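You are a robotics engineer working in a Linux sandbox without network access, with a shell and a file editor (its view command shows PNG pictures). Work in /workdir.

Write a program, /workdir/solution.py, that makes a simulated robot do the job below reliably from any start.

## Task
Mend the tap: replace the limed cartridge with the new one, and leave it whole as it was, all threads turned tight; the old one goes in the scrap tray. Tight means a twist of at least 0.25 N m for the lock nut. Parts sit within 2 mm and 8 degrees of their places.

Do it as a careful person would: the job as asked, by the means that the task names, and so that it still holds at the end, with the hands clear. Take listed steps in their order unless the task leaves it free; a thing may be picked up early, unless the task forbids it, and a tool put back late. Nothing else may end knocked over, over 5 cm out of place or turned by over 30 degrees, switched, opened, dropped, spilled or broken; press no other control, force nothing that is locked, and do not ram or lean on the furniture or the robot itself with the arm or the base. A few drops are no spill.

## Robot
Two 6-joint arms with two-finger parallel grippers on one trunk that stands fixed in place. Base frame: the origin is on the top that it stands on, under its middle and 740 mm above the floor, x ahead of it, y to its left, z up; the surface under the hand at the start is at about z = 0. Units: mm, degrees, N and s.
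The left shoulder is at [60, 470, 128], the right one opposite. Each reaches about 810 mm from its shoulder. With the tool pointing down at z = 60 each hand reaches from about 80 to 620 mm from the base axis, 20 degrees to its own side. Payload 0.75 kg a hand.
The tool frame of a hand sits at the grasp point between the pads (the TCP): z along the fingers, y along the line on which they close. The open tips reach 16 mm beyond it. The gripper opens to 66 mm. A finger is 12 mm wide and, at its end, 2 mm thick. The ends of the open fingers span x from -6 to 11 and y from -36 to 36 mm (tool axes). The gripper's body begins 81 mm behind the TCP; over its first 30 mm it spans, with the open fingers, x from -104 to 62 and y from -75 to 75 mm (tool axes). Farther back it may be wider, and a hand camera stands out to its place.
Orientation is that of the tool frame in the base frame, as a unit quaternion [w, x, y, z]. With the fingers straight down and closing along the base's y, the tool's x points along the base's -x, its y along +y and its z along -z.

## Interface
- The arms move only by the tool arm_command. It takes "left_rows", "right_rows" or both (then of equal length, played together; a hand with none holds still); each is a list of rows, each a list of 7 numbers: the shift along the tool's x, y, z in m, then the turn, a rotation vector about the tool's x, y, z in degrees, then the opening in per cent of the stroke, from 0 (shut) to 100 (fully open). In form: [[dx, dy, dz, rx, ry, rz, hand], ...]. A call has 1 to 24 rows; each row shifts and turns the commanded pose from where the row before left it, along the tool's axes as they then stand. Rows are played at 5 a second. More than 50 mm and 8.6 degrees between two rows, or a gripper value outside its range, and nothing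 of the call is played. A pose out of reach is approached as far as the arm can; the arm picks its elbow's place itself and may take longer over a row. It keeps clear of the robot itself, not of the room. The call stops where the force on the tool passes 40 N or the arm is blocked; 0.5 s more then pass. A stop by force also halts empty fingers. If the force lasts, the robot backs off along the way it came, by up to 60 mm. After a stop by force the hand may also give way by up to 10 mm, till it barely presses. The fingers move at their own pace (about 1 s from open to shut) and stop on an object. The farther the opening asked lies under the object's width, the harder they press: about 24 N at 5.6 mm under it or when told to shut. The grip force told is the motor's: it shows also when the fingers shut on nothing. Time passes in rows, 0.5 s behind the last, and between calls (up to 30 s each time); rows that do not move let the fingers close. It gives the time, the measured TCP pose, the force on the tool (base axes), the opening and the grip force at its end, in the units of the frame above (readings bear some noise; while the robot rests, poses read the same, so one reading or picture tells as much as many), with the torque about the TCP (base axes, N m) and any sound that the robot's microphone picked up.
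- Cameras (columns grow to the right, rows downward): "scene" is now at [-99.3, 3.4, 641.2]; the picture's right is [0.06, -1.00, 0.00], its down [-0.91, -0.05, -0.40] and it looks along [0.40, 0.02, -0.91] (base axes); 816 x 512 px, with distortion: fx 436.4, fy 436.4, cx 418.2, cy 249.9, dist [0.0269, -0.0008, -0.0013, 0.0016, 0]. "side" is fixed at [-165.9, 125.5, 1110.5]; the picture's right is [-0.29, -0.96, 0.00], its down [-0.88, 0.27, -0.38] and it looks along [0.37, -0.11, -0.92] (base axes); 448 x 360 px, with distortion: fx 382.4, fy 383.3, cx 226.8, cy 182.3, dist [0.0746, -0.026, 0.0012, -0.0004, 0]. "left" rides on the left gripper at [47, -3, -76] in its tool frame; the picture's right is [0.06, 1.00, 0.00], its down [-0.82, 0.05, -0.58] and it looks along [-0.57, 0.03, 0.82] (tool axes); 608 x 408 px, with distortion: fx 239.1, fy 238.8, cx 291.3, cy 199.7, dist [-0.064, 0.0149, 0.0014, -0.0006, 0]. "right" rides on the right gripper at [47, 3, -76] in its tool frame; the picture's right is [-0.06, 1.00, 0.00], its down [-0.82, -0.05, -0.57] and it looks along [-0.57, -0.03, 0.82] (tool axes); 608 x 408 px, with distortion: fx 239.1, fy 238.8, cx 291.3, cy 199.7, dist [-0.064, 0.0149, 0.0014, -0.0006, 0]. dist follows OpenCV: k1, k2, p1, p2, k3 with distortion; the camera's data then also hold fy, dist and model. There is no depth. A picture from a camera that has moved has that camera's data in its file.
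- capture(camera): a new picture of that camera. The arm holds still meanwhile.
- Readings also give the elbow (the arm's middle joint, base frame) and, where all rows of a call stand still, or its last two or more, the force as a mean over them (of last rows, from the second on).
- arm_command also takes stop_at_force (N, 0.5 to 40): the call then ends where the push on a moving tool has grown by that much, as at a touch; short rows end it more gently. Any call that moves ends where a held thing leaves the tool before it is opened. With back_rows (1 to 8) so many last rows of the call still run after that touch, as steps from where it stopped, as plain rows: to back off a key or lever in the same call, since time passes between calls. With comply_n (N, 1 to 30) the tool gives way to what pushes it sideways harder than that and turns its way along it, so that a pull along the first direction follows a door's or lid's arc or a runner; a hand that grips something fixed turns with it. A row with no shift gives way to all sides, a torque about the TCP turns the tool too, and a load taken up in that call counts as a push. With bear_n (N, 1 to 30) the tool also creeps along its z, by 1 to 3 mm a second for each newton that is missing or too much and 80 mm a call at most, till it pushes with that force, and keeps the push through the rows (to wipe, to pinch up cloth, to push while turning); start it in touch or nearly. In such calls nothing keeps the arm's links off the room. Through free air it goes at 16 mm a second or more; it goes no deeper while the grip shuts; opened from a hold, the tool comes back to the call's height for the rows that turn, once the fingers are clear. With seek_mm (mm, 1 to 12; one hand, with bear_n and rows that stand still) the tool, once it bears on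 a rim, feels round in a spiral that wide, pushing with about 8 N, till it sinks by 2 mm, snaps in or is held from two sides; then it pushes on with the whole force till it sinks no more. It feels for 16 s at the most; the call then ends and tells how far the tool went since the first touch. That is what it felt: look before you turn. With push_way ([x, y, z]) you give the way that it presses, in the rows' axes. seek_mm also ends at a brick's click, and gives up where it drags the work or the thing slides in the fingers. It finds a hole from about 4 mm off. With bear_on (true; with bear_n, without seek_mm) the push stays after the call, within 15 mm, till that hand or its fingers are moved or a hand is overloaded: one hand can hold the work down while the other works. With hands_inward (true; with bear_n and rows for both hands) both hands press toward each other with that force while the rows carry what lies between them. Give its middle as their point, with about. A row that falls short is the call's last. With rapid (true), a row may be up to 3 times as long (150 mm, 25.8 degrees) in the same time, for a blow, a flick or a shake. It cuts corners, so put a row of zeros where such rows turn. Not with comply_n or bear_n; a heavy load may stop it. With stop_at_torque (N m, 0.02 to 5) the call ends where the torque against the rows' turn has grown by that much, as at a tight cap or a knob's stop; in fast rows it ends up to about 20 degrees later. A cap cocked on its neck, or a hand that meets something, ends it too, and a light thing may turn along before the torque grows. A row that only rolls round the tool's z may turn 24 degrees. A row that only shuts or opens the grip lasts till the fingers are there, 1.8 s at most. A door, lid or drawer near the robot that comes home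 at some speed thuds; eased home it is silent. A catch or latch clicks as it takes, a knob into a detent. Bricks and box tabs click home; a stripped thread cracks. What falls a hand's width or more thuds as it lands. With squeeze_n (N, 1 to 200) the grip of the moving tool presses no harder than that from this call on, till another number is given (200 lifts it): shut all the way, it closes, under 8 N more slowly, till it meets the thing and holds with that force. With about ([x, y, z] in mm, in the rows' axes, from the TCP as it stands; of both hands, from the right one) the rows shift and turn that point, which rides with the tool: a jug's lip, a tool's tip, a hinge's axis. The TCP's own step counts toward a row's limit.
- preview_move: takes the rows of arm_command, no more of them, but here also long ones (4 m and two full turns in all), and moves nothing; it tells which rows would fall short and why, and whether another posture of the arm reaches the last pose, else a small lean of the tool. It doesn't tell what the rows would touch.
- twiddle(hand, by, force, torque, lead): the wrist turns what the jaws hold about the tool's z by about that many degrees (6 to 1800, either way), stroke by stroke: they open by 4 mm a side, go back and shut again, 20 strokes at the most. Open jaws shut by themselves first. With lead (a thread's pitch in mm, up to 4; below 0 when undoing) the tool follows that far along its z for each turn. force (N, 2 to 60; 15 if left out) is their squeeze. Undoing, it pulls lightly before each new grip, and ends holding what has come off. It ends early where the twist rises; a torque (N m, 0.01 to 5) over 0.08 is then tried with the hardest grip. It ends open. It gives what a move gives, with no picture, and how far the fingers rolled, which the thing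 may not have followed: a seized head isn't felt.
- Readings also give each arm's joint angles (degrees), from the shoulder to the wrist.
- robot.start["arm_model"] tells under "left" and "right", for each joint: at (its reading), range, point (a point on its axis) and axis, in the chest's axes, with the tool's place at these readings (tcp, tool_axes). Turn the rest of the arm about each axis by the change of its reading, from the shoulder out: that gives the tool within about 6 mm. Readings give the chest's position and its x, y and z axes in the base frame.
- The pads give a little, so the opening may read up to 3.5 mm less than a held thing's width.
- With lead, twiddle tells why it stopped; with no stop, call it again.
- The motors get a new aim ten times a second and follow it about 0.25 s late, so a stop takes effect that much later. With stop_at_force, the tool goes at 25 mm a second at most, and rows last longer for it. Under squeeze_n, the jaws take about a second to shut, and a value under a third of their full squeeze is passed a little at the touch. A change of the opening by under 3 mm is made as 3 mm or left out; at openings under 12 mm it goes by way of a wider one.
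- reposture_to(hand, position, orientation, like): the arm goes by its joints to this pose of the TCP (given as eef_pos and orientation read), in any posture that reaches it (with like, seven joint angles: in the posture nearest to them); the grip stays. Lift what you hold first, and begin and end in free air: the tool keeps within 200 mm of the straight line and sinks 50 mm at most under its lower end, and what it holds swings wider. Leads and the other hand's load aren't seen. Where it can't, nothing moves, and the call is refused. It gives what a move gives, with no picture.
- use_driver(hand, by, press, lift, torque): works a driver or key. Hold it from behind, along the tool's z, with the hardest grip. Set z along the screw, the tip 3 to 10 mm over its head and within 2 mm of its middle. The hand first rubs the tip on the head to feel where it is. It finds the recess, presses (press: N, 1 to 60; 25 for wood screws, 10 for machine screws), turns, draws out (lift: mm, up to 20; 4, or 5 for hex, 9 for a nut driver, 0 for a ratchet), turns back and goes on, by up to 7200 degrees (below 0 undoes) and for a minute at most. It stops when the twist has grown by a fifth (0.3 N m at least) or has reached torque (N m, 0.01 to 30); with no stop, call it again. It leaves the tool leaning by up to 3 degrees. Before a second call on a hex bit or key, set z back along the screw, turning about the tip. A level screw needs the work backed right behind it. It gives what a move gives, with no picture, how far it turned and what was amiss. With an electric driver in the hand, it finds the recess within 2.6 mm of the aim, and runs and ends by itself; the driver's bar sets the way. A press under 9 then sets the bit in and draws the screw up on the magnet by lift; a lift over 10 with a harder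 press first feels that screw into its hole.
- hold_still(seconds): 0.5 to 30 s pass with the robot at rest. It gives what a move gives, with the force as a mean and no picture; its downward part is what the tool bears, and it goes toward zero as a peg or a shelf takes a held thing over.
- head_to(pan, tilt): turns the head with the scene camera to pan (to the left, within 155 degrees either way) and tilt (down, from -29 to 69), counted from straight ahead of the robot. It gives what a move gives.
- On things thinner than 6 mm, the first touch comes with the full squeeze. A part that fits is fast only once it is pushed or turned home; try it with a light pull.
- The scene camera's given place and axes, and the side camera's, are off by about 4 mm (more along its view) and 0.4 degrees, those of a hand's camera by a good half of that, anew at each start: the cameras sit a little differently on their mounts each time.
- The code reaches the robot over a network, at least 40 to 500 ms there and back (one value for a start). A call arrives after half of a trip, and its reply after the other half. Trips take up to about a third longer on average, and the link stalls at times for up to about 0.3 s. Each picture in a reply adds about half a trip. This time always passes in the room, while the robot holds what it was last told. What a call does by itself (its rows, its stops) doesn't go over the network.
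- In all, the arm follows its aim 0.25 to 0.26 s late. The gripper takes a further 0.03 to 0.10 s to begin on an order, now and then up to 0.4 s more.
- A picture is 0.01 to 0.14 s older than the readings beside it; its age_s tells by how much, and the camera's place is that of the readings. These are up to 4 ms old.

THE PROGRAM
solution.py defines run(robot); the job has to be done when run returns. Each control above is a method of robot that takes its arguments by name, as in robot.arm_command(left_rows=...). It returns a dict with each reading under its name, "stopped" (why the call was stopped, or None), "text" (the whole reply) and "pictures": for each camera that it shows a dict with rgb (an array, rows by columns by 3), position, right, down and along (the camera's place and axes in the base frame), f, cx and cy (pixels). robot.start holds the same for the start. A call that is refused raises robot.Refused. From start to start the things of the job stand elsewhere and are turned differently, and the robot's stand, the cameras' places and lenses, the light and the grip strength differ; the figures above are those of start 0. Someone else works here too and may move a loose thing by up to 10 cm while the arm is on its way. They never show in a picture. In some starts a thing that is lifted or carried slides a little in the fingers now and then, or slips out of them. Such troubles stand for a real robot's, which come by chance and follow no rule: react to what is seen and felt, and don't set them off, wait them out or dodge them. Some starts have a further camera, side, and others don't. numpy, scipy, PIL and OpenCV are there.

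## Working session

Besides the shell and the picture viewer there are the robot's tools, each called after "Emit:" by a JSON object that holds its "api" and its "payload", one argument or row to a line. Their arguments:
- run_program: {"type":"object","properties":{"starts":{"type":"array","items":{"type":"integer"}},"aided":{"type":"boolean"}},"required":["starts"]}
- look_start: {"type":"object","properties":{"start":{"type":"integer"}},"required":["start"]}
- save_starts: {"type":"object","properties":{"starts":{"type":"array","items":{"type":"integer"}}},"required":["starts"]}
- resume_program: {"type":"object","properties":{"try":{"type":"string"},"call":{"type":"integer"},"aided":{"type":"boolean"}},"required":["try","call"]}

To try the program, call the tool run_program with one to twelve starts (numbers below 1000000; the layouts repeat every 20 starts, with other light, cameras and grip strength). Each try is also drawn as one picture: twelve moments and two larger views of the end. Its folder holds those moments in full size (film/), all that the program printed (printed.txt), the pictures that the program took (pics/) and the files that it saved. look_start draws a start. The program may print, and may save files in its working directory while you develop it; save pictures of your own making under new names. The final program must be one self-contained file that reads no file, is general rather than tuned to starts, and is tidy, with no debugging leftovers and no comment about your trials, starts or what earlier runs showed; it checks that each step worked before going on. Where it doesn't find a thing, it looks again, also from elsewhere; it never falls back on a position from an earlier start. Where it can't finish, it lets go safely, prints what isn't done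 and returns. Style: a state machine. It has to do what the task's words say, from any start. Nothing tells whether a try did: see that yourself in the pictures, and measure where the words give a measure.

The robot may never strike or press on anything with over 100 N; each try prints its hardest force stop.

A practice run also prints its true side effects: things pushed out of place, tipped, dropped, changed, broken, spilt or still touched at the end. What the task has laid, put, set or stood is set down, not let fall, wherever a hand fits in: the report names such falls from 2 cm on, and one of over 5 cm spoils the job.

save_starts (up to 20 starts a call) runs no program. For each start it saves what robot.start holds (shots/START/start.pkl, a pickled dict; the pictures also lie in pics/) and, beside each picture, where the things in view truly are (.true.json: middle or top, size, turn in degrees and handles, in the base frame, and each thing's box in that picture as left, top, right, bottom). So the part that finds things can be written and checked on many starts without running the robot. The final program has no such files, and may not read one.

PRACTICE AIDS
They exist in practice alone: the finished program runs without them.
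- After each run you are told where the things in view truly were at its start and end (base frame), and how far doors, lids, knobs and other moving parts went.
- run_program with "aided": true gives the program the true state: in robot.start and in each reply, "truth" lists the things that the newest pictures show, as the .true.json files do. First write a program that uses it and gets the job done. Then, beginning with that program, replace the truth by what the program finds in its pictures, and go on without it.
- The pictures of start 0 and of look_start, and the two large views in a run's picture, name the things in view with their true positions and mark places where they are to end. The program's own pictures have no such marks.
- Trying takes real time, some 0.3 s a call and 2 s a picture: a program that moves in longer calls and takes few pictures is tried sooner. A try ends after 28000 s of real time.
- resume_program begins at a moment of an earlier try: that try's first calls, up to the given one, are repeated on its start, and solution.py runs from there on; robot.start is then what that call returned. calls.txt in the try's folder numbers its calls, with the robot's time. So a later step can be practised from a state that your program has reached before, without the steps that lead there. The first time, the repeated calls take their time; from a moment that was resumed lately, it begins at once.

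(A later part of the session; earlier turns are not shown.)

```bash
cd /workdir && cat src/c_hand.py
```

```text
# ---------------------------------------------------------------- one arm

STROKE = 66.0
TIPS = 16.0          # how far the fingers reach beyond the TCP
TRAVEL = 182.0       # TCP height at which the hand and its load clear the tap
ROLL_LIMIT = 160.0
FRICTION_PLAY = np.array([0.32, 0.50, 0.40, 0.06, 0.06, 0.28])   # command lead that a joint needs to move
JOINT_GIVE = np.array([0.72, 0.72, 0.72, 1.4, 1.4, 4.0])        # degrees for each N m
CAMERA_MOUNT = {"left": nudge([47.0, -2.7, -75.65, -28.1, -26.48, 83.59]),
                "right": nudge([47.0, 2.75, -75.1, -26.93, -28.55, 90.2])}
MOUNT_PLAY = np.array([1.2, 1.2, 2.5, 0.25, 0.25, 0.25])


class Trouble(Exception):
    """A step that did not work."""


def hand_points(opening):
    """Points round the two tapering fingers, the camera and the gripper's body (tool frame)."""
    fingers = [[x, side * y, TIPS - up] for side in (-1, 1) for up in range(0, 98, 12)
               for x in (-5 - 0.13 * up, 10 + 0.32 * up) for y in (opening / 2, opening / 2 + 3 + 0.42 * up)]
    body = [[x, y, -81.0] for x in np.linspace(-104, 72, 8) for y in np.linspace(-75, 75, 7)]
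    camera = [[x, y, -62.0] for x in (40, 72) for y in (-22, 22)]
    return np.vstack([fingers, body, camera])


class Hand:
    """An arm that is told true poses: it makes up for joint offsets and friction."""

    def __init__(self, robot, side):
        self.robot, self.side = robot, side
        self.arm = Kinematics(robot.start["arm_model"][side], np.array(robot.start["chest position"]))
        self.offsets = np.zeros(6)
        self.mount = CAMERA_MOUNT[side]
        self.fingers = None   # a picture of the open fingers, and their edges in it
        self.doubt = 12.0     # how far the height of what its camera sees may be off
        self.load = None
        self.read(robot.start)
        self.lead = np.zeros(6)
        self.opening = min(STROKE, self.width + 0.5)

    def read(self, reply):
        def value(name):
            return np.array(reply[f"{self.side}_{name}"], float)

        self.reply = reply
        w, x, y, z = value("orientation")
        told = frame(value("eef_pos"), Rotation.from_quat([x, y, z, w]).as_matrix())
        angles = value("joint angles")[self.arm.used]
        jacobian, left = self.arm.linear(angles, told)
        weight = np.array([8.0, 8, 8, 20, 20, 20])
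        self.q = angles + np.linalg.lstsq(np.vstack([jacobian * weight[:, None], 25 * np.eye(6)]),
                                          np.r_[left * weight, np.zeros(6)], rcond=None)[0]
        self.force, self.moment = value("force"), value("moment")
        self.width = float(value("gripper_width"))

    @property
    def pose(self):
        return self.arm.pose(self.q + self.offsets)

    @property
    def position(self):
        return self.pose[:3, 3]

    def felt_lead(self):
        """How far each joint's command lies ahead of the joint, from the motors' torque."""
        _, points, axes = self.arm.chain(self.q)
        torque = (axes * (np.cross((points[4] - points) / 1000, self.force) + self.moment)).sum(1)
        return -JOINT_GIVE * torque

    def reckon(self, lead):
        """Trust a reckoned lead, within the friction's play, unless the torque shows a push."""
        felt = self.felt_lead()
        self.lead = np.where(np.abs(felt) > FRICTION_PLAY + 0.6, felt, np.clip(lead, -FRICTION_PLAY, FRICTION_PLAY))

    def look(self):
        view = View(self.robot.capture(camera=self.side)["pictures"][self.side], self.pose @ self.mount)
        view.q = self.q
        view.hide_fingers(self.mount, self.width)
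        return view

    def mount_errors(self, change, scale=0.5):
        """How badly a change of the camera's mount fits the fingers' edges and the mount's play."""
        view, edges = self.fingers
        errors = edge_errors(view, CAMERA_MOUNT[self.side] @ nudge(change), edges)
        return np.r_[tempered(errors, scale), 0.4 * change / MOUNT_PLAY]

    def find_mount(self):
        """Find out how the camera sits on the hand, from where it sees the open fingers."""
        self.grip(STROKE)
        view, change = self.look(), np.zeros(6)
        for reach in (14, 6, 2.5):
            self.fingers = view, finger_edges(view, CAMERA_MOUNT[self.side] @ nudge(change), STROKE, reach)
            change = least_squares(self.mount_errors, change, args=(reach / 4,)).x
        self.mount = CAMERA_MOUNT[self.side] @ nudge(change)

    def joints_for(self, goal):
        """Joint readings for a true pose, with the wrist's roll in its range; None if out of reach."""
        q = self.q + self.offsets
        swing = wrap(heading(goal[:3, 3] - self.arm.shoulder) - heading(self.position - self.arm.shoulder))
        turn = wrap(yaw_of(goal) - yaw_of(self.pose))
        q[0] += swing * np.sign(self.arm.axes[0, 2])
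        q[5] = wrap(q[5] + (turn - swing) * np.sign(self.arm.axes[5, 2]))
        q = self.arm.solve(goal, q)
        return None if q is None or q[2] < 14 else q - self.offsets

    def reaches(self, goal):
        """Whether the hand gets to the goal, and can come down to it, without leaning and with roll to spare."""
        joints = [self.joints_for(shifted(goal, z * UP)) for z in (0, 45)]
        return all(q is not None and abs(q[5]) < ROLL_LIMIT for q in joints)

    def joints_leaning(self, goal):
        """Joint readings for the goal, with the tool leaning outwards by as little as it takes to get there."""
        axis = np.cross(unit(heading(goal[:3, 3] - self.arm.shoulder)), UP)
        for lean in range(0, 31, 2):
            q = self.joints_for(frame(goal[:3, 3], rot(lean * axis) @ goal[:3, :3]))
            if q is not None:
                return q
        return None

    def path(self, goals, step):
        """Joint readings along straight lines through the goals."""
        q, pose, path = self.q, self.pose, []
        for goal in goals:
            end = self.joints_leaning(goal)
            if end is None:
                raise Trouble("a place is out of reach")
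            shift = goal[:3, 3] - pose[:3, 3]
            count = max(1, math.ceil(norm(shift) / step), math.ceil(np.abs(end - q).max() / 6.0))
            for i in range(1, count + 1):
                between = q + (end - q) * i / count
                axes = self.arm.pose(between + self.offsets)[:3, :3]
                straight = self.arm.solve(frame(pose[:3, 3] + shift * i / count, axes), between + self.offsets)
                path.append(between if straight is None else straight - self.offsets)
            q, pose = end, goal
        return path

    def send(self, rows, opening=None, **options):
        """Play rows, and then move the fingers if an opening is given. Returns why it stopped, if it did."""
        rows = [[*map(float, row), float(100 * self.opening / STROKE)] for row in rows]
        if opening is not None:
            self.opening = float(min(STROKE, opening))
            rows += [[0.0] * 6 + [100 * self.opening / STROKE]] * 2
        self.read(self.robot.arm_command(**{f"{self.side}_rows": rows}, **options))
        self.lead = np.zeros(6) if "bear_n" in options else self.felt_lead()
        if self.load is not None and self.width < 3:
            raise Trouble(f"the {self.load.name} slipped out of the fingers")
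        return self.reply["stopped"] or next((name for name in self.reply if "out of reach" in name), None)

    def play(self, commands, **options):
        """Play joint commands as rows."""
        aim, rows, reached = self.q + self.lead, [], []
        for command in commands:
            for parts in itertools.count(1):
                stations = [aim + (command - aim) * i / parts for i in range(parts + 1)]
                steps = [inv(self.arm.pose(a)) @ self.arm.pose(b) for a, b in zip(stations, stations[1:])]
                if all(norm(s[:3, 3]) < 49 and norm(rotvec(s[:3, :3])) < 8.5 for s in steps):
                    break
            rows += [[*(s[:3, 3] / 1000), *rotvec(s[:3, :3])] for s in steps]
            reached += stations[1:]
            aim = command
        for first in range(0, len(rows), 24):
            stopped = self.send(rows[first:first + 24], **options)
            if stopped:
                return stopped
        self.lead = aim - self.q
        return None

    def move(self, *goals, step=30.0, **options):
        """Go through the goals, each joint's command leading it by its friction. Returns why it stopped."""
        start, mark, way = self.q, self.q.copy(), np.zeros(6)
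        lead, commands = np.clip(self.lead, -FRICTION_PLAY, FRICTION_PLAY), []
        for q in self.path(goals, step):
            moves = np.abs(q - mark) > 0.04
            way[moves], mark[moves] = np.sign(q - mark)[moves], q[moves]
            commands.append(q + np.where(way == 0, lead, way * FRICTION_PLAY))
        stopped = self.play(commands, **options)
        if not stopped:
            followed = (self.q - start) * way > 0.03
            self.reckon(self.lead + 0.6 * followed * (way * FRICTION_PLAY - self.lead))
        return stopped

    def feel(self, goal, force=12.0, step=8.0):
        """Go slowly to the goal, and more firmly after each stop, as friction may cause one. Returns whether it got there."""
        return any(not self.move(goal, step=step, stop_at_force=force + more) for more in (0, 3, 7, 12))

    def aimed(self, q, point, aim):
        """The command for the joints q, with the wrist, which has little friction, steering a point over the aim."""
        pose, points, axes = self.arm.chain(q + self.offsets)
        tip = apply(pose, point)
        sway = np.radians(np.cross(axes[3:5], tip - points[3:5]))[:, :2].T
        command = q + self.lead
        command[3:5] = q[3:5] + np.linalg.solve(sway, (aim - tip)[:2])
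        return command

    def lower(self, aim, point=(0, 0, 0)):
        """Let a point of the tool sink to the aim in small steps. Returns whether it got there without resting."""
        behind, free = 0.0, min(self.force[2], 8.0)
        for step in range(30):
            tip = apply(self.pose, point)
            drop = np.clip(tip[2] - aim[2], 0, 2.5)
            if drop < 0.7 and (step > 1 or norm((tip - aim)[:2]) < 0.6):
                return True
            q = self.arm.solve(shifted(self.pose, -drop * UP), self.q + self.offsets)
            if q is None or self.play([self.aimed(q - self.offsets, point, aim)] * 2):
                break
            sunk = tip[2] - apply(self.pose, point)[2]
            behind = max(0.0, behind + drop - sunk)
            if behind > 9 or (behind > 2.5 and sunk < 0.6 and self.force[2] > free + 5):
                break
        return False

    def grope(self, aim, point, radius, twist):
        """Rub a point of the tool lightly round the aim in a spiral, and roll the wrist there and back."""
        commands = []
        for i in range(1, 24):
            q = self.q + [0, 0, 0, 0, 0, twist * math.sin(2 * math.pi * i / 23)]
            commands.append(self.aimed(q, point, aim + radius * min(i / 16, (23 - i) / 7) * unit(52 * i)))
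        self.play(commands, bear_n=1.8)
        self.lead = np.zeros(6)

    def rise(self, z=TRAVEL):
        """Go straight up to that height."""
        goal = at_height(self.pose, z)
        if z - self.position[2] > 8 and self.move(shifted(self.pose, 6 * UP), goal, step=10):
            raise Trouble("the hand is held down")

    def travel(self, goal):
        """Rise, and go across to a goal at the travelling height or higher."""
        self.rise()
        if self.move(goal, goal):
            raise Trouble("the hand was stopped on its way")

    def bear(self, force, depth, **options):
        """Creep down, by about that depth at the most, till the tool presses with that force."""
        self.send([[0.0] * 6] * min(24, 2 + math.ceil(depth / 3)), bear_n=force, **options)

    def roll(self, by, rate, **options):
        """Turn the wrist, clockwise as seen from above. Returns why it stopped, if it did."""
        count = math.ceil(abs(by) / rate)
        for first in range(0, count, 24):
            stopped = self.send([[0, 0, 0, 0, 0, by / count]] * min(24, count - first), **options)
            if stopped:
                return stopped
        return None

    def grip(self, opening):
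        """Move the fingers. Before they take or let go, the command's lead is taken back, lest the arm creep on."""
        command = self.q if 0 in (opening, self.opening) else self.q + self.lead
        self.play([command], opening=opening)
        self.reckon(command - self.q)
```

```bash
cd /workdir && cat src/d_parts.py
```

```text
# ---------------------------------------------------------------- the parts and how they look


@dataclass(eq=False)
class Part:
    """A part of the tap. Its frame is under its middle, and lies as the tap's does when the part is in place."""

    name: str
    radius: float
    height: float
    seat: float              # height of its foot when it is in place
    catch: float             # height of its foot where it may catch on the way there
    grip: float              # height of the TCP over its foot when it is held
    width: float             # what the gripper reads then
    shape: tuple = None      # its outer wall, and the circles of its bore from the top down, as (radius, height)
    cap: tuple = None        # the wall of a narrower cap on top, which has a square stem between the dots
    dots: tuple = None       # distance and height of its red and blue dot; the red one is towards y
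    handle: float = 0.0      # how far a handle stands out against x
    place: str = "tap"       # tap, loose on the tap, hand, table or tray
    pose: np.ndarray = None  # in the base frame, when it is not in a hand
    held: np.ndarray = None  # in the tool frame, when it is

    def grasp(self, turn=0.0, lean=0.0):
        """The tool's pose in the part's frame, with the part in the middle of the pads."""
        pads = pointing_down([0, 0, self.grip - 10], 180 + turn, lean)
        return pads @ frame([-1.5, 0, -10])

    def footprint(self):
        handle = [[-x, y, 15.0] for x in np.arange(20, self.handle + 1, 14) for y in (-9, 9)]
        return np.vstack([circle(self.radius, 0.0, 12), *handle])


def tap_parts():
    """Lever, dome cover, lock nut, pressure ring, limed cartridge and new cartridge."""
    dome = ([(26.85, 0), (26.5, 28.4), (25.6, 31.3), (24.8, 33.8), (23.3, 35.7)],
            [(12.9, 39.2), (12.9, 32.3), (24.75, 0)])
    nut = ([(23.7, 0), (23.7, 29), (22.7, 30)], [(12.66, 30), (20.85, 0)])
    ring = ([(17.25, 0), (17.25, 8.7)], [(12.6, 8.7), (12.6, 0)])
    cartridge = dict(shape=([(17.5, 4.5), (17.5, 40.5), (16.5, 41.5)], []), cap=[(12.05, 41.5), (12.05, 61.55)],
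                     dots=(16, 61.55))
    return [Part("lever", 22, 33, 115.7, 133, 20.5, 43, dots=(9.75, 26.5), handle=90),
            Part("dome cover", 27, 39, 76.4, 108, 31, 53, shape=dome),
            Part("lock nut", 24, 30, 78, 90, 24, 47, shape=nut),
            Part("pressure ring", 17.5, 9, 95, 114.6, 19.5, 34, shape=ring),
            Part("limed cartridge", 17.5, 80, 54, 87, 65, 22.6, **cartridge),
            Part("new cartridge", 17.5, 80, 54, 87, 64, 22.6, **cartridge, place="table")]


def flat_grid(centre, half, pitch):
    """Points of a level square round the centre; x goes with the columns and y with the rows."""
    span = np.arange(-half, half + pitch / 2, pitch)
    x, y = np.meshgrid(span, span)
    return np.stack([x, y, 0 * x], -1) + centre


DOT_RADIUS = 2.15
STEM_HALF = 4.2


def tinted_spots(view, camera, grid):
    """For red and for blue: that tint on a level grid, and its dot-sized blobs as (strength, row, column)."""
    pixels = view.project(grid, camera)
    red, green, blue = (sample(part, pixels) + 4 for part in (view.red, view.green, view.blue))
    tints = np.array([red - np.maximum(green, blue), blue - np.maximum(red, green)]) / (red + green + blue)
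    size, spots = DOT_RADIUS / norm(grid[0, 1] - grid[0, 0]), []
    for tint in np.maximum(tints, 0) * view.inside(pixels, 1):
        blob = blurred(tint, 0.5 * size) - blurred(tint, 1.3 * size)
        peaks = np.argwhere((blob == cv2.dilate(blob, np.ones((9, 9)))) & (blob > 0.025))
        spots.append([(blob[r, c], r, c) for r, c in peaks])
    return tints, spots


def find_dots(view, camera, centre, apart, reach):
    """The pixels of a red and a blue dot on a level face near the centre; None if they are not there."""
    def paired(red, blue):
        if abs(norm(red - blue) / apart - 1) > 0.2:
            return False
        from_blue = norm(grid - blue, axis=2) / DOT_RADIUS
        face = (norm(grid - (red + blue) / 2, axis=2) < 0.65 * apart) & (from_blue > 1.5)
        plain, bluest = np.percentile(tints[1][face], [40, 96])
        return bluest - plain < 0.5 * (tints[1][from_blue < 0.6].mean() - plain)

    grid = flat_grid(centre, reach + apart / 2 + 2 * DOT_RADIUS, max(0.25, reach / 200))
    tints, (reds, blues) = tinted_spots(view, camera, grid)
    pairs = [(min(a[0], b[0]) + 0.2 * (a[0] + b[0]), a, b) for a in reds for b in blues
             if paired(grid[a[1:]], grid[b[1:]])]
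    if not pairs:
        return None
    found = []
    for tint, (_, r, c) in zip(tints, max(pairs)[1:]):
        middle = grid[r, c]
        for _ in range(3):
            near = norm(grid - middle, axis=2) < 1.35 * DOT_RADIUS
            top = np.percentile(tint[near], 85)
            weight = np.clip(tint - 0.35 * top, 0, 0.3 * top) * near
            middle = (grid * weight[..., None]).sum((0, 1)) / (weight.sum() + 1e-9)
        found.append(view.project(middle, camera))
    return np.array(found)


def turned_outline(wall, bore, eye, count):
    """Points on the outline of a turned shape, their tangents, and which of them the eye sees."""
    radial = circle(1.0, 0.0, count)
    r, z = np.array(wall, float).T
    k = ((r - (radial @ eye)[:, None]) / (eye[2] - z)).argmax(1)
    points, seen = [radial * r[k, None] + UP * z[k, None]], [np.ones(count, bool)]
    for i, (radius, height) in enumerate(bore):
        points.append(circle(radius, height, count))
        seen.append(np.ones(count, bool))
        for opening, level in bore[:i]:
            passing = points[-1] + (eye - points[-1]) * (level - height) / (eye[2] - height)
            seen[-1] &= norm(passing[:, :2], axis=1) < opening - 0.5
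    return np.vstack(points), np.tile(np.cross(radial, UP), (len(points), 1)), np.concatenate(seen)


def behind(points, eye, half, low, high, order=2):
    """Which points a post on the axis hides from the eye; it is round, or square with an infinite order."""
    share = np.maximum(np.linspace(low, high, 6)[:, None] - points[:, 2], 0) / (eye[2] - points[:, 2])
    return (norm((points + (eye - points) * share[..., None])[..., :2], order, axis=-1) < half).any(0)


def outline(part, eye, count=60, with_dots=True):
    """Points on a part's outline (its frame), their tangents, and which of them the eye sees."""
    points, tangents, seen = turned_outline(*part.shape, eye, count)
    if part.cap is None:
        return points, tangents, seen
    (radius, low), (_, high) = part.cap
    pieces = [(points, tangents, ~behind(points, eye, radius + 0.7, low, high)),
              turned_outline(part.cap, [], eye, count)]
    for side in (1, -1) if with_dots else ():
        dot, along, whole = turned_outline([(DOT_RADIUS, high)], [], eye, 12)
        pieces.append((dot + [0, side * part.dots[0] / 2, 0], along, whole))
    points, tangents, seen = map(np.concatenate, zip(*pieces))
    return points, tangents, seen & ~behind(points, eye, STEM_HALF + 0.7, high, part.height, np.inf)


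def contrast(view, pixels, across, sigma):
    """How sharply the colour changes across the outline at these pixels."""
    du, dv = view.slopes(sigma)
    flat = pixels.reshape(-1, pixels.shape[-2], 2).astype(np.float32)
    du, dv = (cv2.remap(part, flat, None, cv2.INTER_LINEAR).reshape(*pixels.shape[:-1], 3) for part in (du, dv))
    return norm(du * across[..., :1] + dv * across[..., 1:], axis=-1)


def box_of_shifts(reach, pitch):
    """All shifts within reach along the three axes."""
    spans = [pitch * np.arange(-(far // pitch), far // pitch + 1) for far in reach]
    return np.stack(np.meshgrid(*spans), -1).reshape(-1, 3)


def outline_scores(view, camera, part, pose, shifts):
    """How well a part's outline lies on edges, for each shift from that pose."""
    local = inv(pose) @ camera
    points, tangents, seen = outline(part, local[:3, 3], 40, with_dots=False)
    pixels, across = across_outline(view, local, points[seen] + shifts[:, None], tangents[seen])
    before, sharp, after = (contrast(view, pixels + by * across, across, 1.0) for by in (-2.5, 0.0, 2.5))
    shown = view.shows(pixels)
    ridges = shown * np.maximum(0, sharp - 0.4 * (before + after)) / (sharp + 0.25)
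    return ridges.sum(1) / np.maximum(shown.sum(1), 0.75 * seen.sum())


def fit_outline(view, camera, part, pose, leeway):
    """Draw a part's pose to its edges in the picture; leeway is how far each of its six values may be off.

    Returns the pose and the share of the outline that lies on edges.
    """
    change = np.zeros(6)
    for reach in (4.0, 2.5, 1.5):
        local = inv(pose @ nudge(change)) @ camera
        points, tangents, seen = outline(part, local[:3, 3])
        start, across = across_outline(view, local, points, tangents)
        seen &= view.shows(start)
        steps = np.arange(-reach - 0.25, reach + 0.3, 0.25)
        sharp = contrast(view, start[:, None] + steps[None, :, None] * across[:, None], across[:, None], 0.8)
        sharp = gaussian_filter1d(sharp, 1.5, axis=1)
        peaks = (sharp[:, 1:-1] > sharp[:, :-2]) & (sharp[:, 1:-1] >= sharp[:, 2:]) & (sharp[:, 1:-1] > 0.12)
        k = (peaks * np.sqrt(sharp[:, 1:-1]) * (1.5 - (steps[1:-1] / reach) ** 2)).argmax(1) + 1
        good = peaks.any(1) & seen
        weight = np.minimum(1.0, sharp[np.arange(len(k)), k] / 0.8)[:, None]
        edges = points[good], (start + steps[k, None] * across)[good], (across * weight)[good]
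        change = least_squares(
            lambda x: np.r_[tempered(edge_errors(view, inv(pose @ nudge(x)) @ camera, edges), 0.5), x / leeway], change).x
    pose = pose @ nudge(change)
    return pose, np.sum(np.abs(edge_errors(view, inv(pose) @ camera, edges)) < 0.7) / max(1, seen.sum())


def looks_like(view, camera, part, pose):
    """Whether the top of a round thing at that pose has the part's colour."""
    if part.cap:
        shoulder = view.project(circle(15, part.cap[0][1]), inv(pose) @ camera)
        return (np.percentile(sample(view.vividness, shoulder), 65) > 0.1) == (part.name == "new cartridge")
    radius, height = part.shape[1][0]
    top = view.project(circle(radius + 2.3, height), inv(pose) @ camera)
    around = view.project(circle(part.radius + 12, 0), inv(pose) @ camera)
    brass = np.median(sample(view.blueness, top)) < -0.22
    black = np.percentile(sample(view.grey, top), 70) < 0.6 * np.percentile(sample(view.grey, around), 70)
    return {"lock nut": brass, "pressure ring": black and not brass}.get(part.name, not brass)


def sight_dots(view, camera, part, guess, reach, doubt):
    """A part's pose from its dots; their distance tells its height, where the guess may be off by doubt."""
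    apart, level = part.dots
    local = inv(guess) @ camera
    pixels = find_dots(view, local, level * UP, apart, reach)
    if pixels is None:
        return None
    red, blue = view.on_level(pixels, level, local)
    depth = local[2, 3] - level
    blur = 0.3 * depth / norm(pixels[0] - pixels[1])
    higher = depth * (1 - apart / norm(red - blue))
    if abs(higher) > 3.5 * math.hypot(doubt, blur):
        return None
    red, blue = view.on_level(pixels, level + higher * doubt ** 2 / (doubt ** 2 + blur ** 2), local)
    return guess @ turned((red + blue) / 2 - level * UP, heading(red - blue) - 90)


def sight_round(view, camera, part, guess, reach, doubt, tilts=(0,)):
    """A round part's pose from its outline; tilts about its y are tried, and refined if there are several."""
    shifts = box_of_shifts((reach, reach, min(4, 1.5 * doubt)), max(0.7, min(1.6, reach / 7)))
    best = 0.0, guess
    for tilt in tilts:
        pose = guess @ frame(part.grip * UP, rot([0, tilt, 0])) @ frame(-part.grip * UP)
        scores = outline_scores(view, camera, part, pose, shifts)
        if scores.max() > best[0]:
            best = scores.max(), pose @ frame(shifts[scores.argmax()])
    leeway = np.array([3, 3, doubt, 0.5, 2.0 if len(tilts) > 1 else 0.3, 0.1])
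    pose, share = fit_outline(view, camera, part, best[1], leeway)
    sight_round.info = round(float(best[0]), 2), round(float(share), 2), bool(looks_like(view, camera, part, pose))
    return pose if best[0] > 0.24 and share > 0.45 else None


def cartridge_guesses(view, camera, part, reach, doubt):
    """Scored poses of a cartridge near the frame's origin, each from one dot and the outline round it."""
    apart, level = part.dots
    grid = flat_grid(level * UP, reach + apart, max(0.25, reach / 200))
    dots = {side: [(spot[0], grid[spot[1:]]) for spot in sorted(same)[-3:]]
            for side, same in zip((1, -1), tinted_spots(view, camera, grid)[1])}
    leans = [lean for lean in box_of_shifts((19, 19, 0), 6.2) if norm(lean) < 21]
    for side, lean in itertools.product(dots, leans):
        for strength, dot in dots[side]:
            pose = frame(dot, rot(lean)) @ frame(-level * UP)
            ray = (camera[:3, 3] - dot) @ rot(lean)
            nearer = box_of_shifts((0, 0, 1.3 * doubt), 0.035 * ray[2])[:, 2:] * ray / ray[2]
            inwards = np.tile(circle(apart / 2, 0.0, 48), (len(nearer), 1))
            shifts = inwards + np.repeat(nearer, 48, 0)
            opposite = view.on_level(view.project(apply(pose, shifts + inwards + level * UP), camera), level, camera)
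            paired = np.any([norm(opposite - other, axis=1) < 2 for _, other in dots[-side]], axis=0)
            scores = outline_scores(view, camera, part, pose, shifts) + 0.12 * paired
            k = scores.argmax()
            score = scores[k] + min(0.2, strength) - 0.002 * norm(lean)
            yield score, pose @ turned(shifts[k], heading(side * inwards[k]) + 90)


def sight_cartridge(view, camera, part, guess, reach, doubt):
    """A cartridge's pose. Its foot is narrow, so it may lean, and its stem may hide one of the dots."""
    local, best = inv(guess) @ camera, (0.0, None)
    guesses = sorted(cartridge_guesses(view, local, part, reach, doubt), key=lambda entry: -entry[0])
    for _, pose in guesses[:8]:
        pose, share = fit_outline(view, local, part, pose, np.array([4, 4, doubt, 3, 3, 8]))
        score = outline_scores(view, local, part, pose, np.zeros((1, 3)))[0] + share - 0.004 * tilt_of(pose)
        near = norm(apply(pose, part.grip * UP)[:2]) < 1.4 * reach
        if score > best[0] and near and looks_like(view, local, part, pose):
            best = score, guess @ pose
    sight_cartridge.info = round(float(best[0]), 2),
    return best[1] if best[0] > 0.9 else None


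def stood_up(part, pose):
    """The pose of a part that is turned upright about its grip."""
    return turned(apply(pose, part.grip * UP) - part.grip * UP, yaw_of(pose))


def sight(view, camera, part, guess, reach, doubt):
    """The pose of a standing part near the guess, in the frame that the camera's pose is given in; or None."""
    method = sight_cartridge if part.cap else sight_dots if part.dots else sight_round
    pose = method(view, camera, part, stood_up(part, guess), reach, doubt)
    return pose if pose is None or tilt_of(pose) > 6 else stood_up(part, pose)
```

```bash
cd /workdir && cat src/e_table.py && sed -n 1,300p src/f_job.py
```

```text
# ---------------------------------------------------------------- the table

TRAY_HALF = (79.0, 69.0)
TRAY_RIM = 30.0
TRAY_FLOOR = 4.0
LEAFLET_HALF = 210.0


def box_distance(points, half):
    """Distance in plan from a box round the origin; negative inside."""
    excess = np.abs(points[..., :2]) - half
    return norm(np.maximum(excess, 0), axis=-1) + np.minimum(excess.max(-1), 0)


def best_box(evidence, grid, half, weigh, yaws):
    """The pose of the box whose template fits the evidence best, and its score."""
    pitch = grid[0, 1, 0] - grid[0, 0, 0]
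    patch = flat_grid(np.zeros(3), pitch * math.ceil((norm(half) + 20) / pitch), pitch)
    best = -np.inf, None
    for yaw in yaws:
        template = weigh(box_distance(patch @ rot([0, 0, yaw]), half)).astype(np.float32)
        score = cv2.filter2D(evidence.astype(np.float32), -1, template / template[template > 0].sum(),
                             borderType=cv2.BORDER_CONSTANT)
        if score.max() > best[0]:
            best = score.max(), frame(grid.reshape(-1, 3)[score.argmax()] * [1, 1, 0], rot([0, 0, yaw]))
    return best[1], best[0]


def find_tap(view):
    """The tap's pose, from its blue plate; its spout is on the robot's side."""
    grid = flat_grid(np.array([280.0, 0.0, PLATE_TOP]), 450, 3)
    pixels = view.project(grid)
    blue = (sample(view.blueness, pixels) > 0.15) & view.shows(pixels)
    tap, score = best_box(blue, grid, PLATE_HALF, lambda d: (np.abs(d + 9) < 8) - 0.7 * (np.abs(d - 8) < 6),
                          range(-40, 41, 5))
    tracked = track_plate(view, inv(tap) @ view.pose, 2) if score > 0.4 else None
    if tracked is None:
        return None
    change = least_squares(
        lambda x: edge_errors(view, inv(tap @ nudge([x[0], x[1], 0, 0, 0, x[2]])) @ view.pose, tracked[0]),
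        np.zeros(3), loss="soft_l1").x
    return tap @ nudge([change[0], change[1], 0, 0, 0, change[2]])


def find_leaflet(view, tap):
    """The pose of the leaflet's foot, a straight step from table to white paper behind the tap."""
    light = np.log(blurred(view.grey, 0.8) + 10)
    back, along = np.meshgrid(np.arange(50, 330, 2.0), np.arange(-400, 401, 5.0), indexing="ij")
    best = 0.05, None
    for yaw in np.arange(-40, 40.5, 1.0):
        turned = tap @ frame(axes=rot([0, 0, yaw]))
        pixels = view.project(apply(turned, np.stack([back, along, 0 * back], -1)))
        level = sample(light, pixels)
        front = np.maximum(np.roll(level, 4, 0), np.roll(level, 12, 0))
        step = np.clip(np.roll(level, -4, 0) - front, -0.1, 0.15) * view.shows(pixels)
        step = np.minimum(step, np.clip(np.roll(level, -3, 0) - np.roll(level, 1, 0), -0.1, 0.15))
        score = cv2.blur(step, (int(2 * LEAFLET_HALF / 5), 3), borderType=cv2.BORDER_CONSTANT)[12:-4]
        if score.max() > best[0]:
            k = score.argmax()
            best = score.max(), turned @ frame([back[12:-4].flat[k], along[12:-4].flat[k], 0])
    return best[1]


def find_tray(view, centre, reach):
    """The red tray's pose, from as much of it as the picture shows."""
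    grid = flat_grid(np.array([*centre[:2], TRAY_RIM - 4]), reach + 110, 3)
    pixels = view.project(grid)
    red = np.where(sample(view.redness, pixels) > 0.15, 1.0, -1.0) * view.shows(pixels)
    tray, score = best_box(red, grid, TRAY_HALF, lambda d: np.clip(-d / 3, -1, 1) * (d < 18), range(-90, 90, 6))
    return tray if score > 0.15 else None


def find_blue_cartridge(view, centre, reach, possible):
    """The place of the new cartridge, by its vivid blue, among the possible places."""
    grid = flat_grid(np.array([*centre[:2], 10.0]), reach, 2)
    pixels = view.project(grid)
    vivid = np.clip(sample(view.vividness, pixels) - 0.1, 0, 0.25) * sample(view.blue, pixels)
    score = blurred(vivid * view.shows(pixels), 5) * possible(grid * [1, 1, 0])
    find_blue_cartridge.score = score.max() / np.median(view.grey)
    if score.max() < 0.04 * np.median(view.grey):
        return None
    return grid.reshape(-1, 3)[score.argmax()] * [1, 1, 0]


class Table:
    """What stands on the table, and where there is room."""

    def __init__(self, tap, leaflet, tray, parts, shoulders):
        self.tap, self.leaflet, self.tray, self.parts = tap, leaflet, tray, parts
        self.shoulders = shoulders
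        self.litter = []

    def blocks(self, without):
        """The things as boxes: pose, half sides, rounding, height, and how far they lean back for each mm of it."""
        top = max([91.0] + [part.seat + part.height for part in self.parts if part.place == "tap"])
        yield self.tap, PLATE_HALF, 0, 11, 0
        yield self.tap, (0, 0), 28, top, 0
        yield self.tap @ frame([-57, 0, 0]), (52, 0), 11, 72, 0
        yield self.leaflet @ frame([100, 0, 0]), (100, LEAFLET_HALF + 8), 0, 270, 0.5
        yield frame(), (0, 0), 52, 75, 0
        yield frame(), (0, 0), 34, 700, 0
        for shoulder in self.shoulders:
            yield frame(shoulder * [1, 1, 0]), (0, 0), 140, 130, 0
        for place in self.litter:
            yield frame(place), (0, 0), 25, 40, 0
        if without != "tray":
            yield self.tray, np.subtract(TRAY_HALF, 10), 10, TRAY_RIM, 0
        for part in self.parts:
            if part is not without and part.place == "table":
                yield levelled(part.pose), (0, 0), part.radius + 18 * bool(part.cap), part.height, 0
                if part.handle:
                    yield part.pose @ frame([-part.handle / 2, 0, 0]), (part.handle / 2, 9), 0, part.height, 0

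    def gap(self, points, without=None):
        """How far each point is from the nearest thing."""
        gaps = []
        for pose, half, rounding, height, lean in self.blocks(without):
            local = apply(inv(at_height(pose, 0)), points)
            local[..., 0] -= lean * local[..., 2]
            gaps.append(np.maximum(box_distance(local, half) - rounding, local[..., 2] - height))
        return np.min(gaps, axis=0)

    def room_for_hand(self, pose, opening, without=None):
        return self.gap(apply(pose, hand_points(opening)), without).min()

    def free_spot(self, part, grips, turns=(0,)):
        """Where to stand a part so that each (hand, tool pose on the part) gets at it; turns are from the tap's."""
        spots = flat_grid(self.tap[:3, 3] * [0.5, 1, 0] + [120, 0, 0], 360, 12).reshape(-1, 3)
        cost = norm(spots - self.tap[:3, 3], axis=1)
        for hand, _ in grips:
            reach = norm((spots - hand.arm.shoulder)[:, :2], axis=1)
            cost += 1.5 * np.maximum(0, reach - 430) + 3 * np.maximum(0, 270 - reach) + 1e4 * (reach > 590)
        before_leaflet = -apply(inv(self.leaflet), spots)[:, 0]
        cost += 2 * np.maximum(0, 220 - norm(spots, axis=1)) + np.maximum(0, 110 - before_leaflet)
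        keep = (cost < 1e4) & (spots[:, 0] > 60) & (self.gap(spots, part) > part.radius)
        spots, cost = spots[keep], cost[keep]
        ways = [turned((0, 0, 0), yaw_of(self.tap) + turn) for turn in turns]
        points = hand_points(part.width + 18)
        rooms = np.array([[self.gap(apply(way @ grip, points) + spots[:, None], part).min(1) for way in ways]
                          for _, grip in grips])
        around = self.gap(apply(ways[0], part.footprint()) + spots[:, None], part).min(1)
        room = np.minimum(around - 6, rooms.max(1).min(0))
        cost += 5 * np.maximum(0, 32 - room) + 3 * np.maximum(0, 55 - around) + np.maximum(0, 150 - spots[:, 0])
        for k in np.argsort(cost):
            poses = [shifted(ways[way], spots[k]) for way in np.minimum(rooms[:, :, k], 32).argmax(1)]
            if room[k] > 8 and all(hand.reaches(pose @ grip) for pose, (hand, grip) in zip(poses, grips)):
                return poses[0]
        raise Trouble(f"there is no room for the {part.name}")


# ---------------------------------------------------------------- the job

SURVEY_VIEWS = ((0, 200, 0, 0), (-45, 188, 50, -15), (-90, 188, 0, 0), (-135, 188, 50, -15),
                (-180, 212, -20, 5), (-180, 185, 0, 0))     # yaw, height, step back and lean of the hand
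SEARCH_ROUND = ((0, 0), (85, 0), (-85, 0), (0, 120), (0, -120), (110, 110), (-110, 110), (-110, -110), (110, -110))
TURNS = (0, 30, -30, 60, -60, 90, -90, 135, -135, 180)
WRIST_SWING = 150.0     # the wrist rolls from this far on one side to as far on the other
THREAD_START = 82.0     # height of the nut's foot where its thread begins to take
THREAD_LENGTH = 700.0   # the nut turns by more than this before it is tight
TIGHT = 0.42            # N m beyond the wrist's friction
TIGHT_AT_LEAST = 0.32   # accepted where the fingers slip on the nut before that
RETRIES = 6


def calibrate(hand, sightings, tap):
    """Fit the hand's joint offsets and camera mount to (view, plate's edges, lever's dots). Returns the tap's pose."""
    def softened(pixels):
        return pixels / (1 + np.abs(pixels) / 0.6) ** 0.5

    def errors(x):
        to_tap, mount = inv(tap @ turned([*x[12:14], 0], x[14])), CAMERA_MOUNT[hand.side] @ nudge(x[6:12])
        dots = x[15:].reshape(2, 3)
        terms = [x[:6] / 2, 2 * hand.mount_errors(x[6:12]), x[12:14] / 6, x[14:15] / 0.7, (dots - usual).ravel() / 4]
        for view, edges, pixels in sightings:
            camera = to_tap @ hand.arm.pose(view.q + x[:6]) @ mount
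            terms.append(softened(edge_errors(view, camera, edges)))
            if pixels is not None:
                terms.append(softened(3 * (view.project(dots, camera) - pixels).ravel()))
        return np.concatenate(terms)

    usual = np.array([[0, 5, 142.2], [0, -5, 142.2]])
    change = inv(CAMERA_MOUNT[hand.side]) @ hand.mount
    x = np.r_[hand.offsets, change[:3, 3], rotvec(change[:3, :3]), np.zeros(3), usual.ravel()]
    x = least_squares(errors, x).x
    hand.offsets, hand.mount = x[:6], CAMERA_MOUNT[hand.side] @ nudge(x[6:12])
    calibrate.x = x; calibrate.res = np.median(np.abs(errors(x)))
    return tap @ turned([*x[12:14], 0], x[14])


class Job:
    """The state machine. Each state is a method that does one step, checks it and returns the next state."""

    def __init__(self, robot):
        self.robot = robot
        self.hands = [Hand(robot, "left"), Hand(robot, "right")]
        self.worker, self.helper = self.hands
        self.hand = self.worker
        self.parts = tap_parts()
        self.lever, self.dome, self.nut, self.ring, self.old, self.new = self.parts
        covers = self.parts[:4]
        self.plan = ([(part, "table") for part in covers] + [(self.old, "tray"), (self.new, "tap")]
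                     + [(part, "tap") for part in reversed(covers)])
        self.table = self.axis = None
        self.scene = View(robot.start["pictures"]["scene"])
        self.threaded = True
        self.wound = 0.0      # how far the nut has been screwed on
        self.failures = 0

    @property
    def part(self):
        return self.plan[0][0]

    def run(self):
        state = self.look_round
        while state is not None:
            try:
                state = state()
            except (Trouble, self.robot.Refused) as trouble:
                self.failures += 1
                print(f"Setback: {trouble}.")
                if state == self.give_up:
                    return
                state = self.recover if self.failures <= RETRIES else self.give_up

    # ------------------------------------------------------------ finding the bearings

    def look_round(self):
        """Find the tap, the leaflet, the tray and the new cartridge with the head's camera."""
        for pan, tilt in ((0, 60), (25, 55), (-25, 55), (0, 45), (0, 68), (None, None)):
            view = self.scene
            tap = find_tap(view)
            leaflet = None if tap is None else find_leaflet(view, tap)
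            tray = find_tray(view, [250, 0], 400)
            if leaflet is not None and tray is not None:
                self.table = Table(tap, leaflet, tray, self.parts[:5], [hand.arm.shoulder for hand in self.hands])
                place = find_blue_cartridge(view, tap[:3, 3], 380, lambda spots: self.table.gap(spots + 8 * UP) > 3)
                if place is not None:
                    self.new.pose, self.table.parts = frame(place), self.parts
                    self.worker, self.helper = sorted(self.hands, key=lambda h: norm(h.arm.shoulder - tap[:3, 3]))
                    self.hand = self.worker
                    return self.survey
            if pan is not None:
                for hand in self.hands:
                    self.stand_aside(hand)
                self.robot.head_to(pan=pan, tilt=tilt)
                self.scene = View(self.robot.capture(camera="scene")["pictures"]["scene"])
        raise Trouble("the tap, the tray or the new cartridge is not to be seen")

    def stand_aside(self, hand):
        side = np.sign(hand.arm.shoulder[1])
        goal = pointing_down(at_height(frame(hand.arm.shoulder), 290)[:3, 3] + [250, 0, 0], -45 * side)
        if norm(hand.position - goal[:3, 3]) > 80:
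            hand.travel(goal)

    def survey(self):
        """Look at the tap from several sides, to learn where the working hand truly is."""
        hand, table = self.worker, self.table
        self.stand_aside(self.helper)
        for each in self.hands:
            each.find_mount()
        tap, sightings = table.tap, []
        for yaw, z, back, lean in SURVEY_VIEWS:
            goal = tap @ pointing_down(z * UP - back * unit(yaw), yaw, lean)
            if hand.joints_leaning(goal) is None:
                continue
            hand.travel(goal)
            view = hand.look()
            tracked = track_plate(view, inv(tap) @ view.pose, 24 if len(sightings) > 1 else 44)
            if tracked is not None:
                edges, camera = tracked
                sightings.append((view, edges, find_dots(view, camera, 142 * UP, self.lever.dots[0], 10)))
                tap = calibrate(hand, sightings, table.tap)
        if len(sightings) < 4:
            raise Trouble("the hand's camera does not find the tap")
        correction = tap @ inv(table.tap)
        table.tap, table.leaflet, table.tray = tap, correction @ table.leaflet, correction @ table.tray
        self.new.pose = correction @ self.new.pose
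        self.axis, hand.doubt = tap, 2.5
        return self.choose

    def seated(self, part):
        return self.axis @ frame(part.seat * UP)

    def sight_on_tap(self, part, foot):
        """Look from just above at a part whose foot should be at that height on the tap."""
        hand = self.worker
        goal = self.table.tap @ pointing_down(max(foot + part.height + 24, 150) * UP, 180)
        hand.rise(goal[2, 3])
        hand.move(goal, goal, step=15)
        view = hand.look()
        return sight_dots(view, view.pose, part, self.axis @ frame(foot * UP), 4, 2.5)

    def find_axis(self, cartridge):
        """The dots of the cartridge in the tap show its axis where the parts go on."""
        pose = self.sight_on_tap(cartridge, cartridge.seat)
        if pose is None or abs(pose[2, 3] - self.seated(cartridge)[2, 3]) > 3:
            return False
        self.axis = turned(pose[:3, 3] * [1, 1, 0], yaw_of(self.table.tap))
        return abs(wrap(yaw_of(pose) - yaw_of(self.axis))) < 7

    # ------------------------------------------------------------ choosing what comes next

    def choose(self):
        """The next state follows from where the part in turn is and where it has to go."""
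        if not self.plan:
            return self.finish
        part, goal = self.plan[0]
        if part.place == goal:
            print(f"The {part.name} is {'in' if goal == 'tray' else 'on'} the {goal}.")
            self.plan.pop(0)
            self.failures = 0
            return self.choose
        if part.place == "hand":
            return {"table": self.park, "tray": self.scrap, "tap": self.fit}[goal]
        if part.place == "table":
            return self.fetch
        return self.unscrew if part is self.nut and self.threaded else self.pull

    def recover(self):
        """Find out what the hand holds, and get it into free air."""
        if self.axis is None:
            return self.look_round
        hand = self.hand
        if hand.load is not None and hand.width < 3:
            part, hand.load = hand.load, None
            part.pose, part.place = at_height(levelled(hand.pose @ part.held), 0), "table"
        if hand.load is None:
            hand.grip(max(hand.opening, hand.width + 14))
        hand.rise()
        return self.choose

    def finish(self):
        for hand in self.hands:
            self.stand_aside(hand)
        print("The tap is mended.")

    def give_up(self):
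        """Stand what is held on the table, clear the hands away and tell what is left."""
        left = ", ".join(f"{part.name} to the {goal}" for part, goal in self.plan)
        print(f"Not done: {left}.")
        hand = self.hand
        try:
            if hand.load is not None and hand.width >= 3:
                self.set_down(self.table.free_spot(hand.load, [(hand, inv(hand.load.held))]))
        finally:
            hand.load = None
            hand.grip(STROKE)
        for hand in self.hands:
            self.stand_aside(hand)

    # ------------------------------------------------------------ taking parts

    def close_on(self, part, pose):
        """Shut the fingers on the part at that pose, and check that they have it."""
        hand = self.hand
        hand.grip(0)
        if abs(hand.width - part.width) > 3:
            raise Trouble(f"the fingers missed the {part.name}")
        part.held = inv(hand.pose) @ pose
        part.held[1, 3] = 0.0

    def reach_round(self, part, goal):
        """Bring the open fingers round a part on the tap."""
        hand = self.hand
        hand.grip(part.width + 18)
        if norm((hand.position - goal[:3, 3])[:2]) > 30:
            hand.travel(at_height(goal, TRAVEL))
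        if hand.position[2] > goal[2, 3] + 20:
            hand.move(at_height(goal, max(goal[2, 3] + 35, 150)), step=15)
            clear = hand.feel(shifted(goal, 6 * UP))
        else:
            clear = not hand.move(goal)
        if not (clear and hand.lower(goal[:3, 3])):
            raise Trouble(f"the fingers ran into the {part.name}")

    def pull(self):
        """Lift a loose part off the tap."""
        hand, part = self.hand, self.part
        if part is self.ring and self.old.place == "tap":
            self.find_axis(self.old)
        pose = self.seated(part) if part.pose is None else part.pose
        self.reach_round(part, pose @ part.grasp())
        self.close_on(part, pose)
        hand.load = part
        clear = shifted(hand.pose, (part.catch - pose[2, 3] + 8) * UP)
        if not hand.feel(clear, force=16, step=5):
            hand.load = None
            self.threaded |= part is self.nut
            raise Trouble(f"the {part.name} does not come off")
        if part is self.ring and self.came_along(self.old, hand.pose @ part.held @ inv(pose)):
            hand.bear(3, 36)
            hand.load, part.grip = None, part.grip + 1.5
            raise Trouble("the cartridge came up with the ring")
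        part.place, part.pose = "hand", None
        hand.rise()
        return self.choose

    def came_along(self, cartridge, lift):
        """Whether the cartridge's dots are seen where they would be if it had been lifted too."""
        view = self.hand.look()
        guess = lift @ self.seated(cartridge)
        pose = sight_dots(view, view.pose, cartridge, guess, 4, 4)
        return pose is not None and norm((pose - guess)[:3, 3]) < 6 and abs(wrap(yaw_of(pose) - yaw_of(guess))) < 20

    def wrist_at(self, angle, z):
        """The pose on the tap's axis at that height, with the wrist's roll at that angle."""
        hand = self.hand
        goal = self.axis @ pointing_down(z * UP, -90)
        sense = np.sign(hand.arm.axes[5, 2])
        return goal @ frame(axes=rot([0, 0, -sense * (angle - hand.joints_for(goal)[5])]))

    def regrip_nut(self, angle, foot):
        """Open, roll the wrist to that angle and take the nut again."""
        hand, nut = self.hand, self.nut
        goal = self.wrist_at(angle, foot + nut.grip)
        if hand.position[2] < goal[2, 3] + 20:
            hand.grip(nut.width + 18)
            hand.roll(-np.sign(hand.arm.axes[5, 2]) * (angle - hand.q[5]), 23)
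        self.reach_round(nut, goal)
        self.close_on(nut, self.axis @ frame(foot * UP))

    def unscrew(self):
        """Turn the lock nut off its thread in strokes of the wrist."""
        hand, nut = self.hand, self.nut
        self.find_axis(self.new if self.new.place == "tap" else self.old)
        for stroke in range(5):
            self.regrip_nut(WRIST_SWING * -np.sign(hand.arm.axes[5, 2]), min(nut.seat + stroke, THREAD_START))
            if stroke == 0:
                hand.roll(-40, 4)
            hand.roll(-2 * WRIST_SWING + 40 * (stroke == 0), 16)
        hand.grip(nut.width + 18)
        nut.pose, self.threaded = self.axis @ frame(THREAD_START * UP), False
        return self.pull

    def hover(self, place, yaw):
        """Bring the hand's camera over or beside a place. Returns the picture, or None if there is no way to."""
        hand = self.hand
        ways = itertools.product((-26, 0, 40, 90), TURNS)
        for back, turn in sorted(ways, key=lambda way: 2 * way[0] + abs(way[1])):
            q = hand.joints_leaning(pointing_down([*place[:2], TRAVEL], yaw + turn) @ frame([back, 0, 0]))
            if q is None or abs(q[5]) > ROLL_LIMIT:
                continue
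            goal = hand.arm.pose(q + hand.offsets)
            _, down, ahead = apply(inv(goal @ hand.mount), place)
            if abs(down) < 0.66 * ahead and self.table.room_for_hand(goal, STROKE) > 12:
                hand.travel(goal)
                return hand.look()
        return None
```

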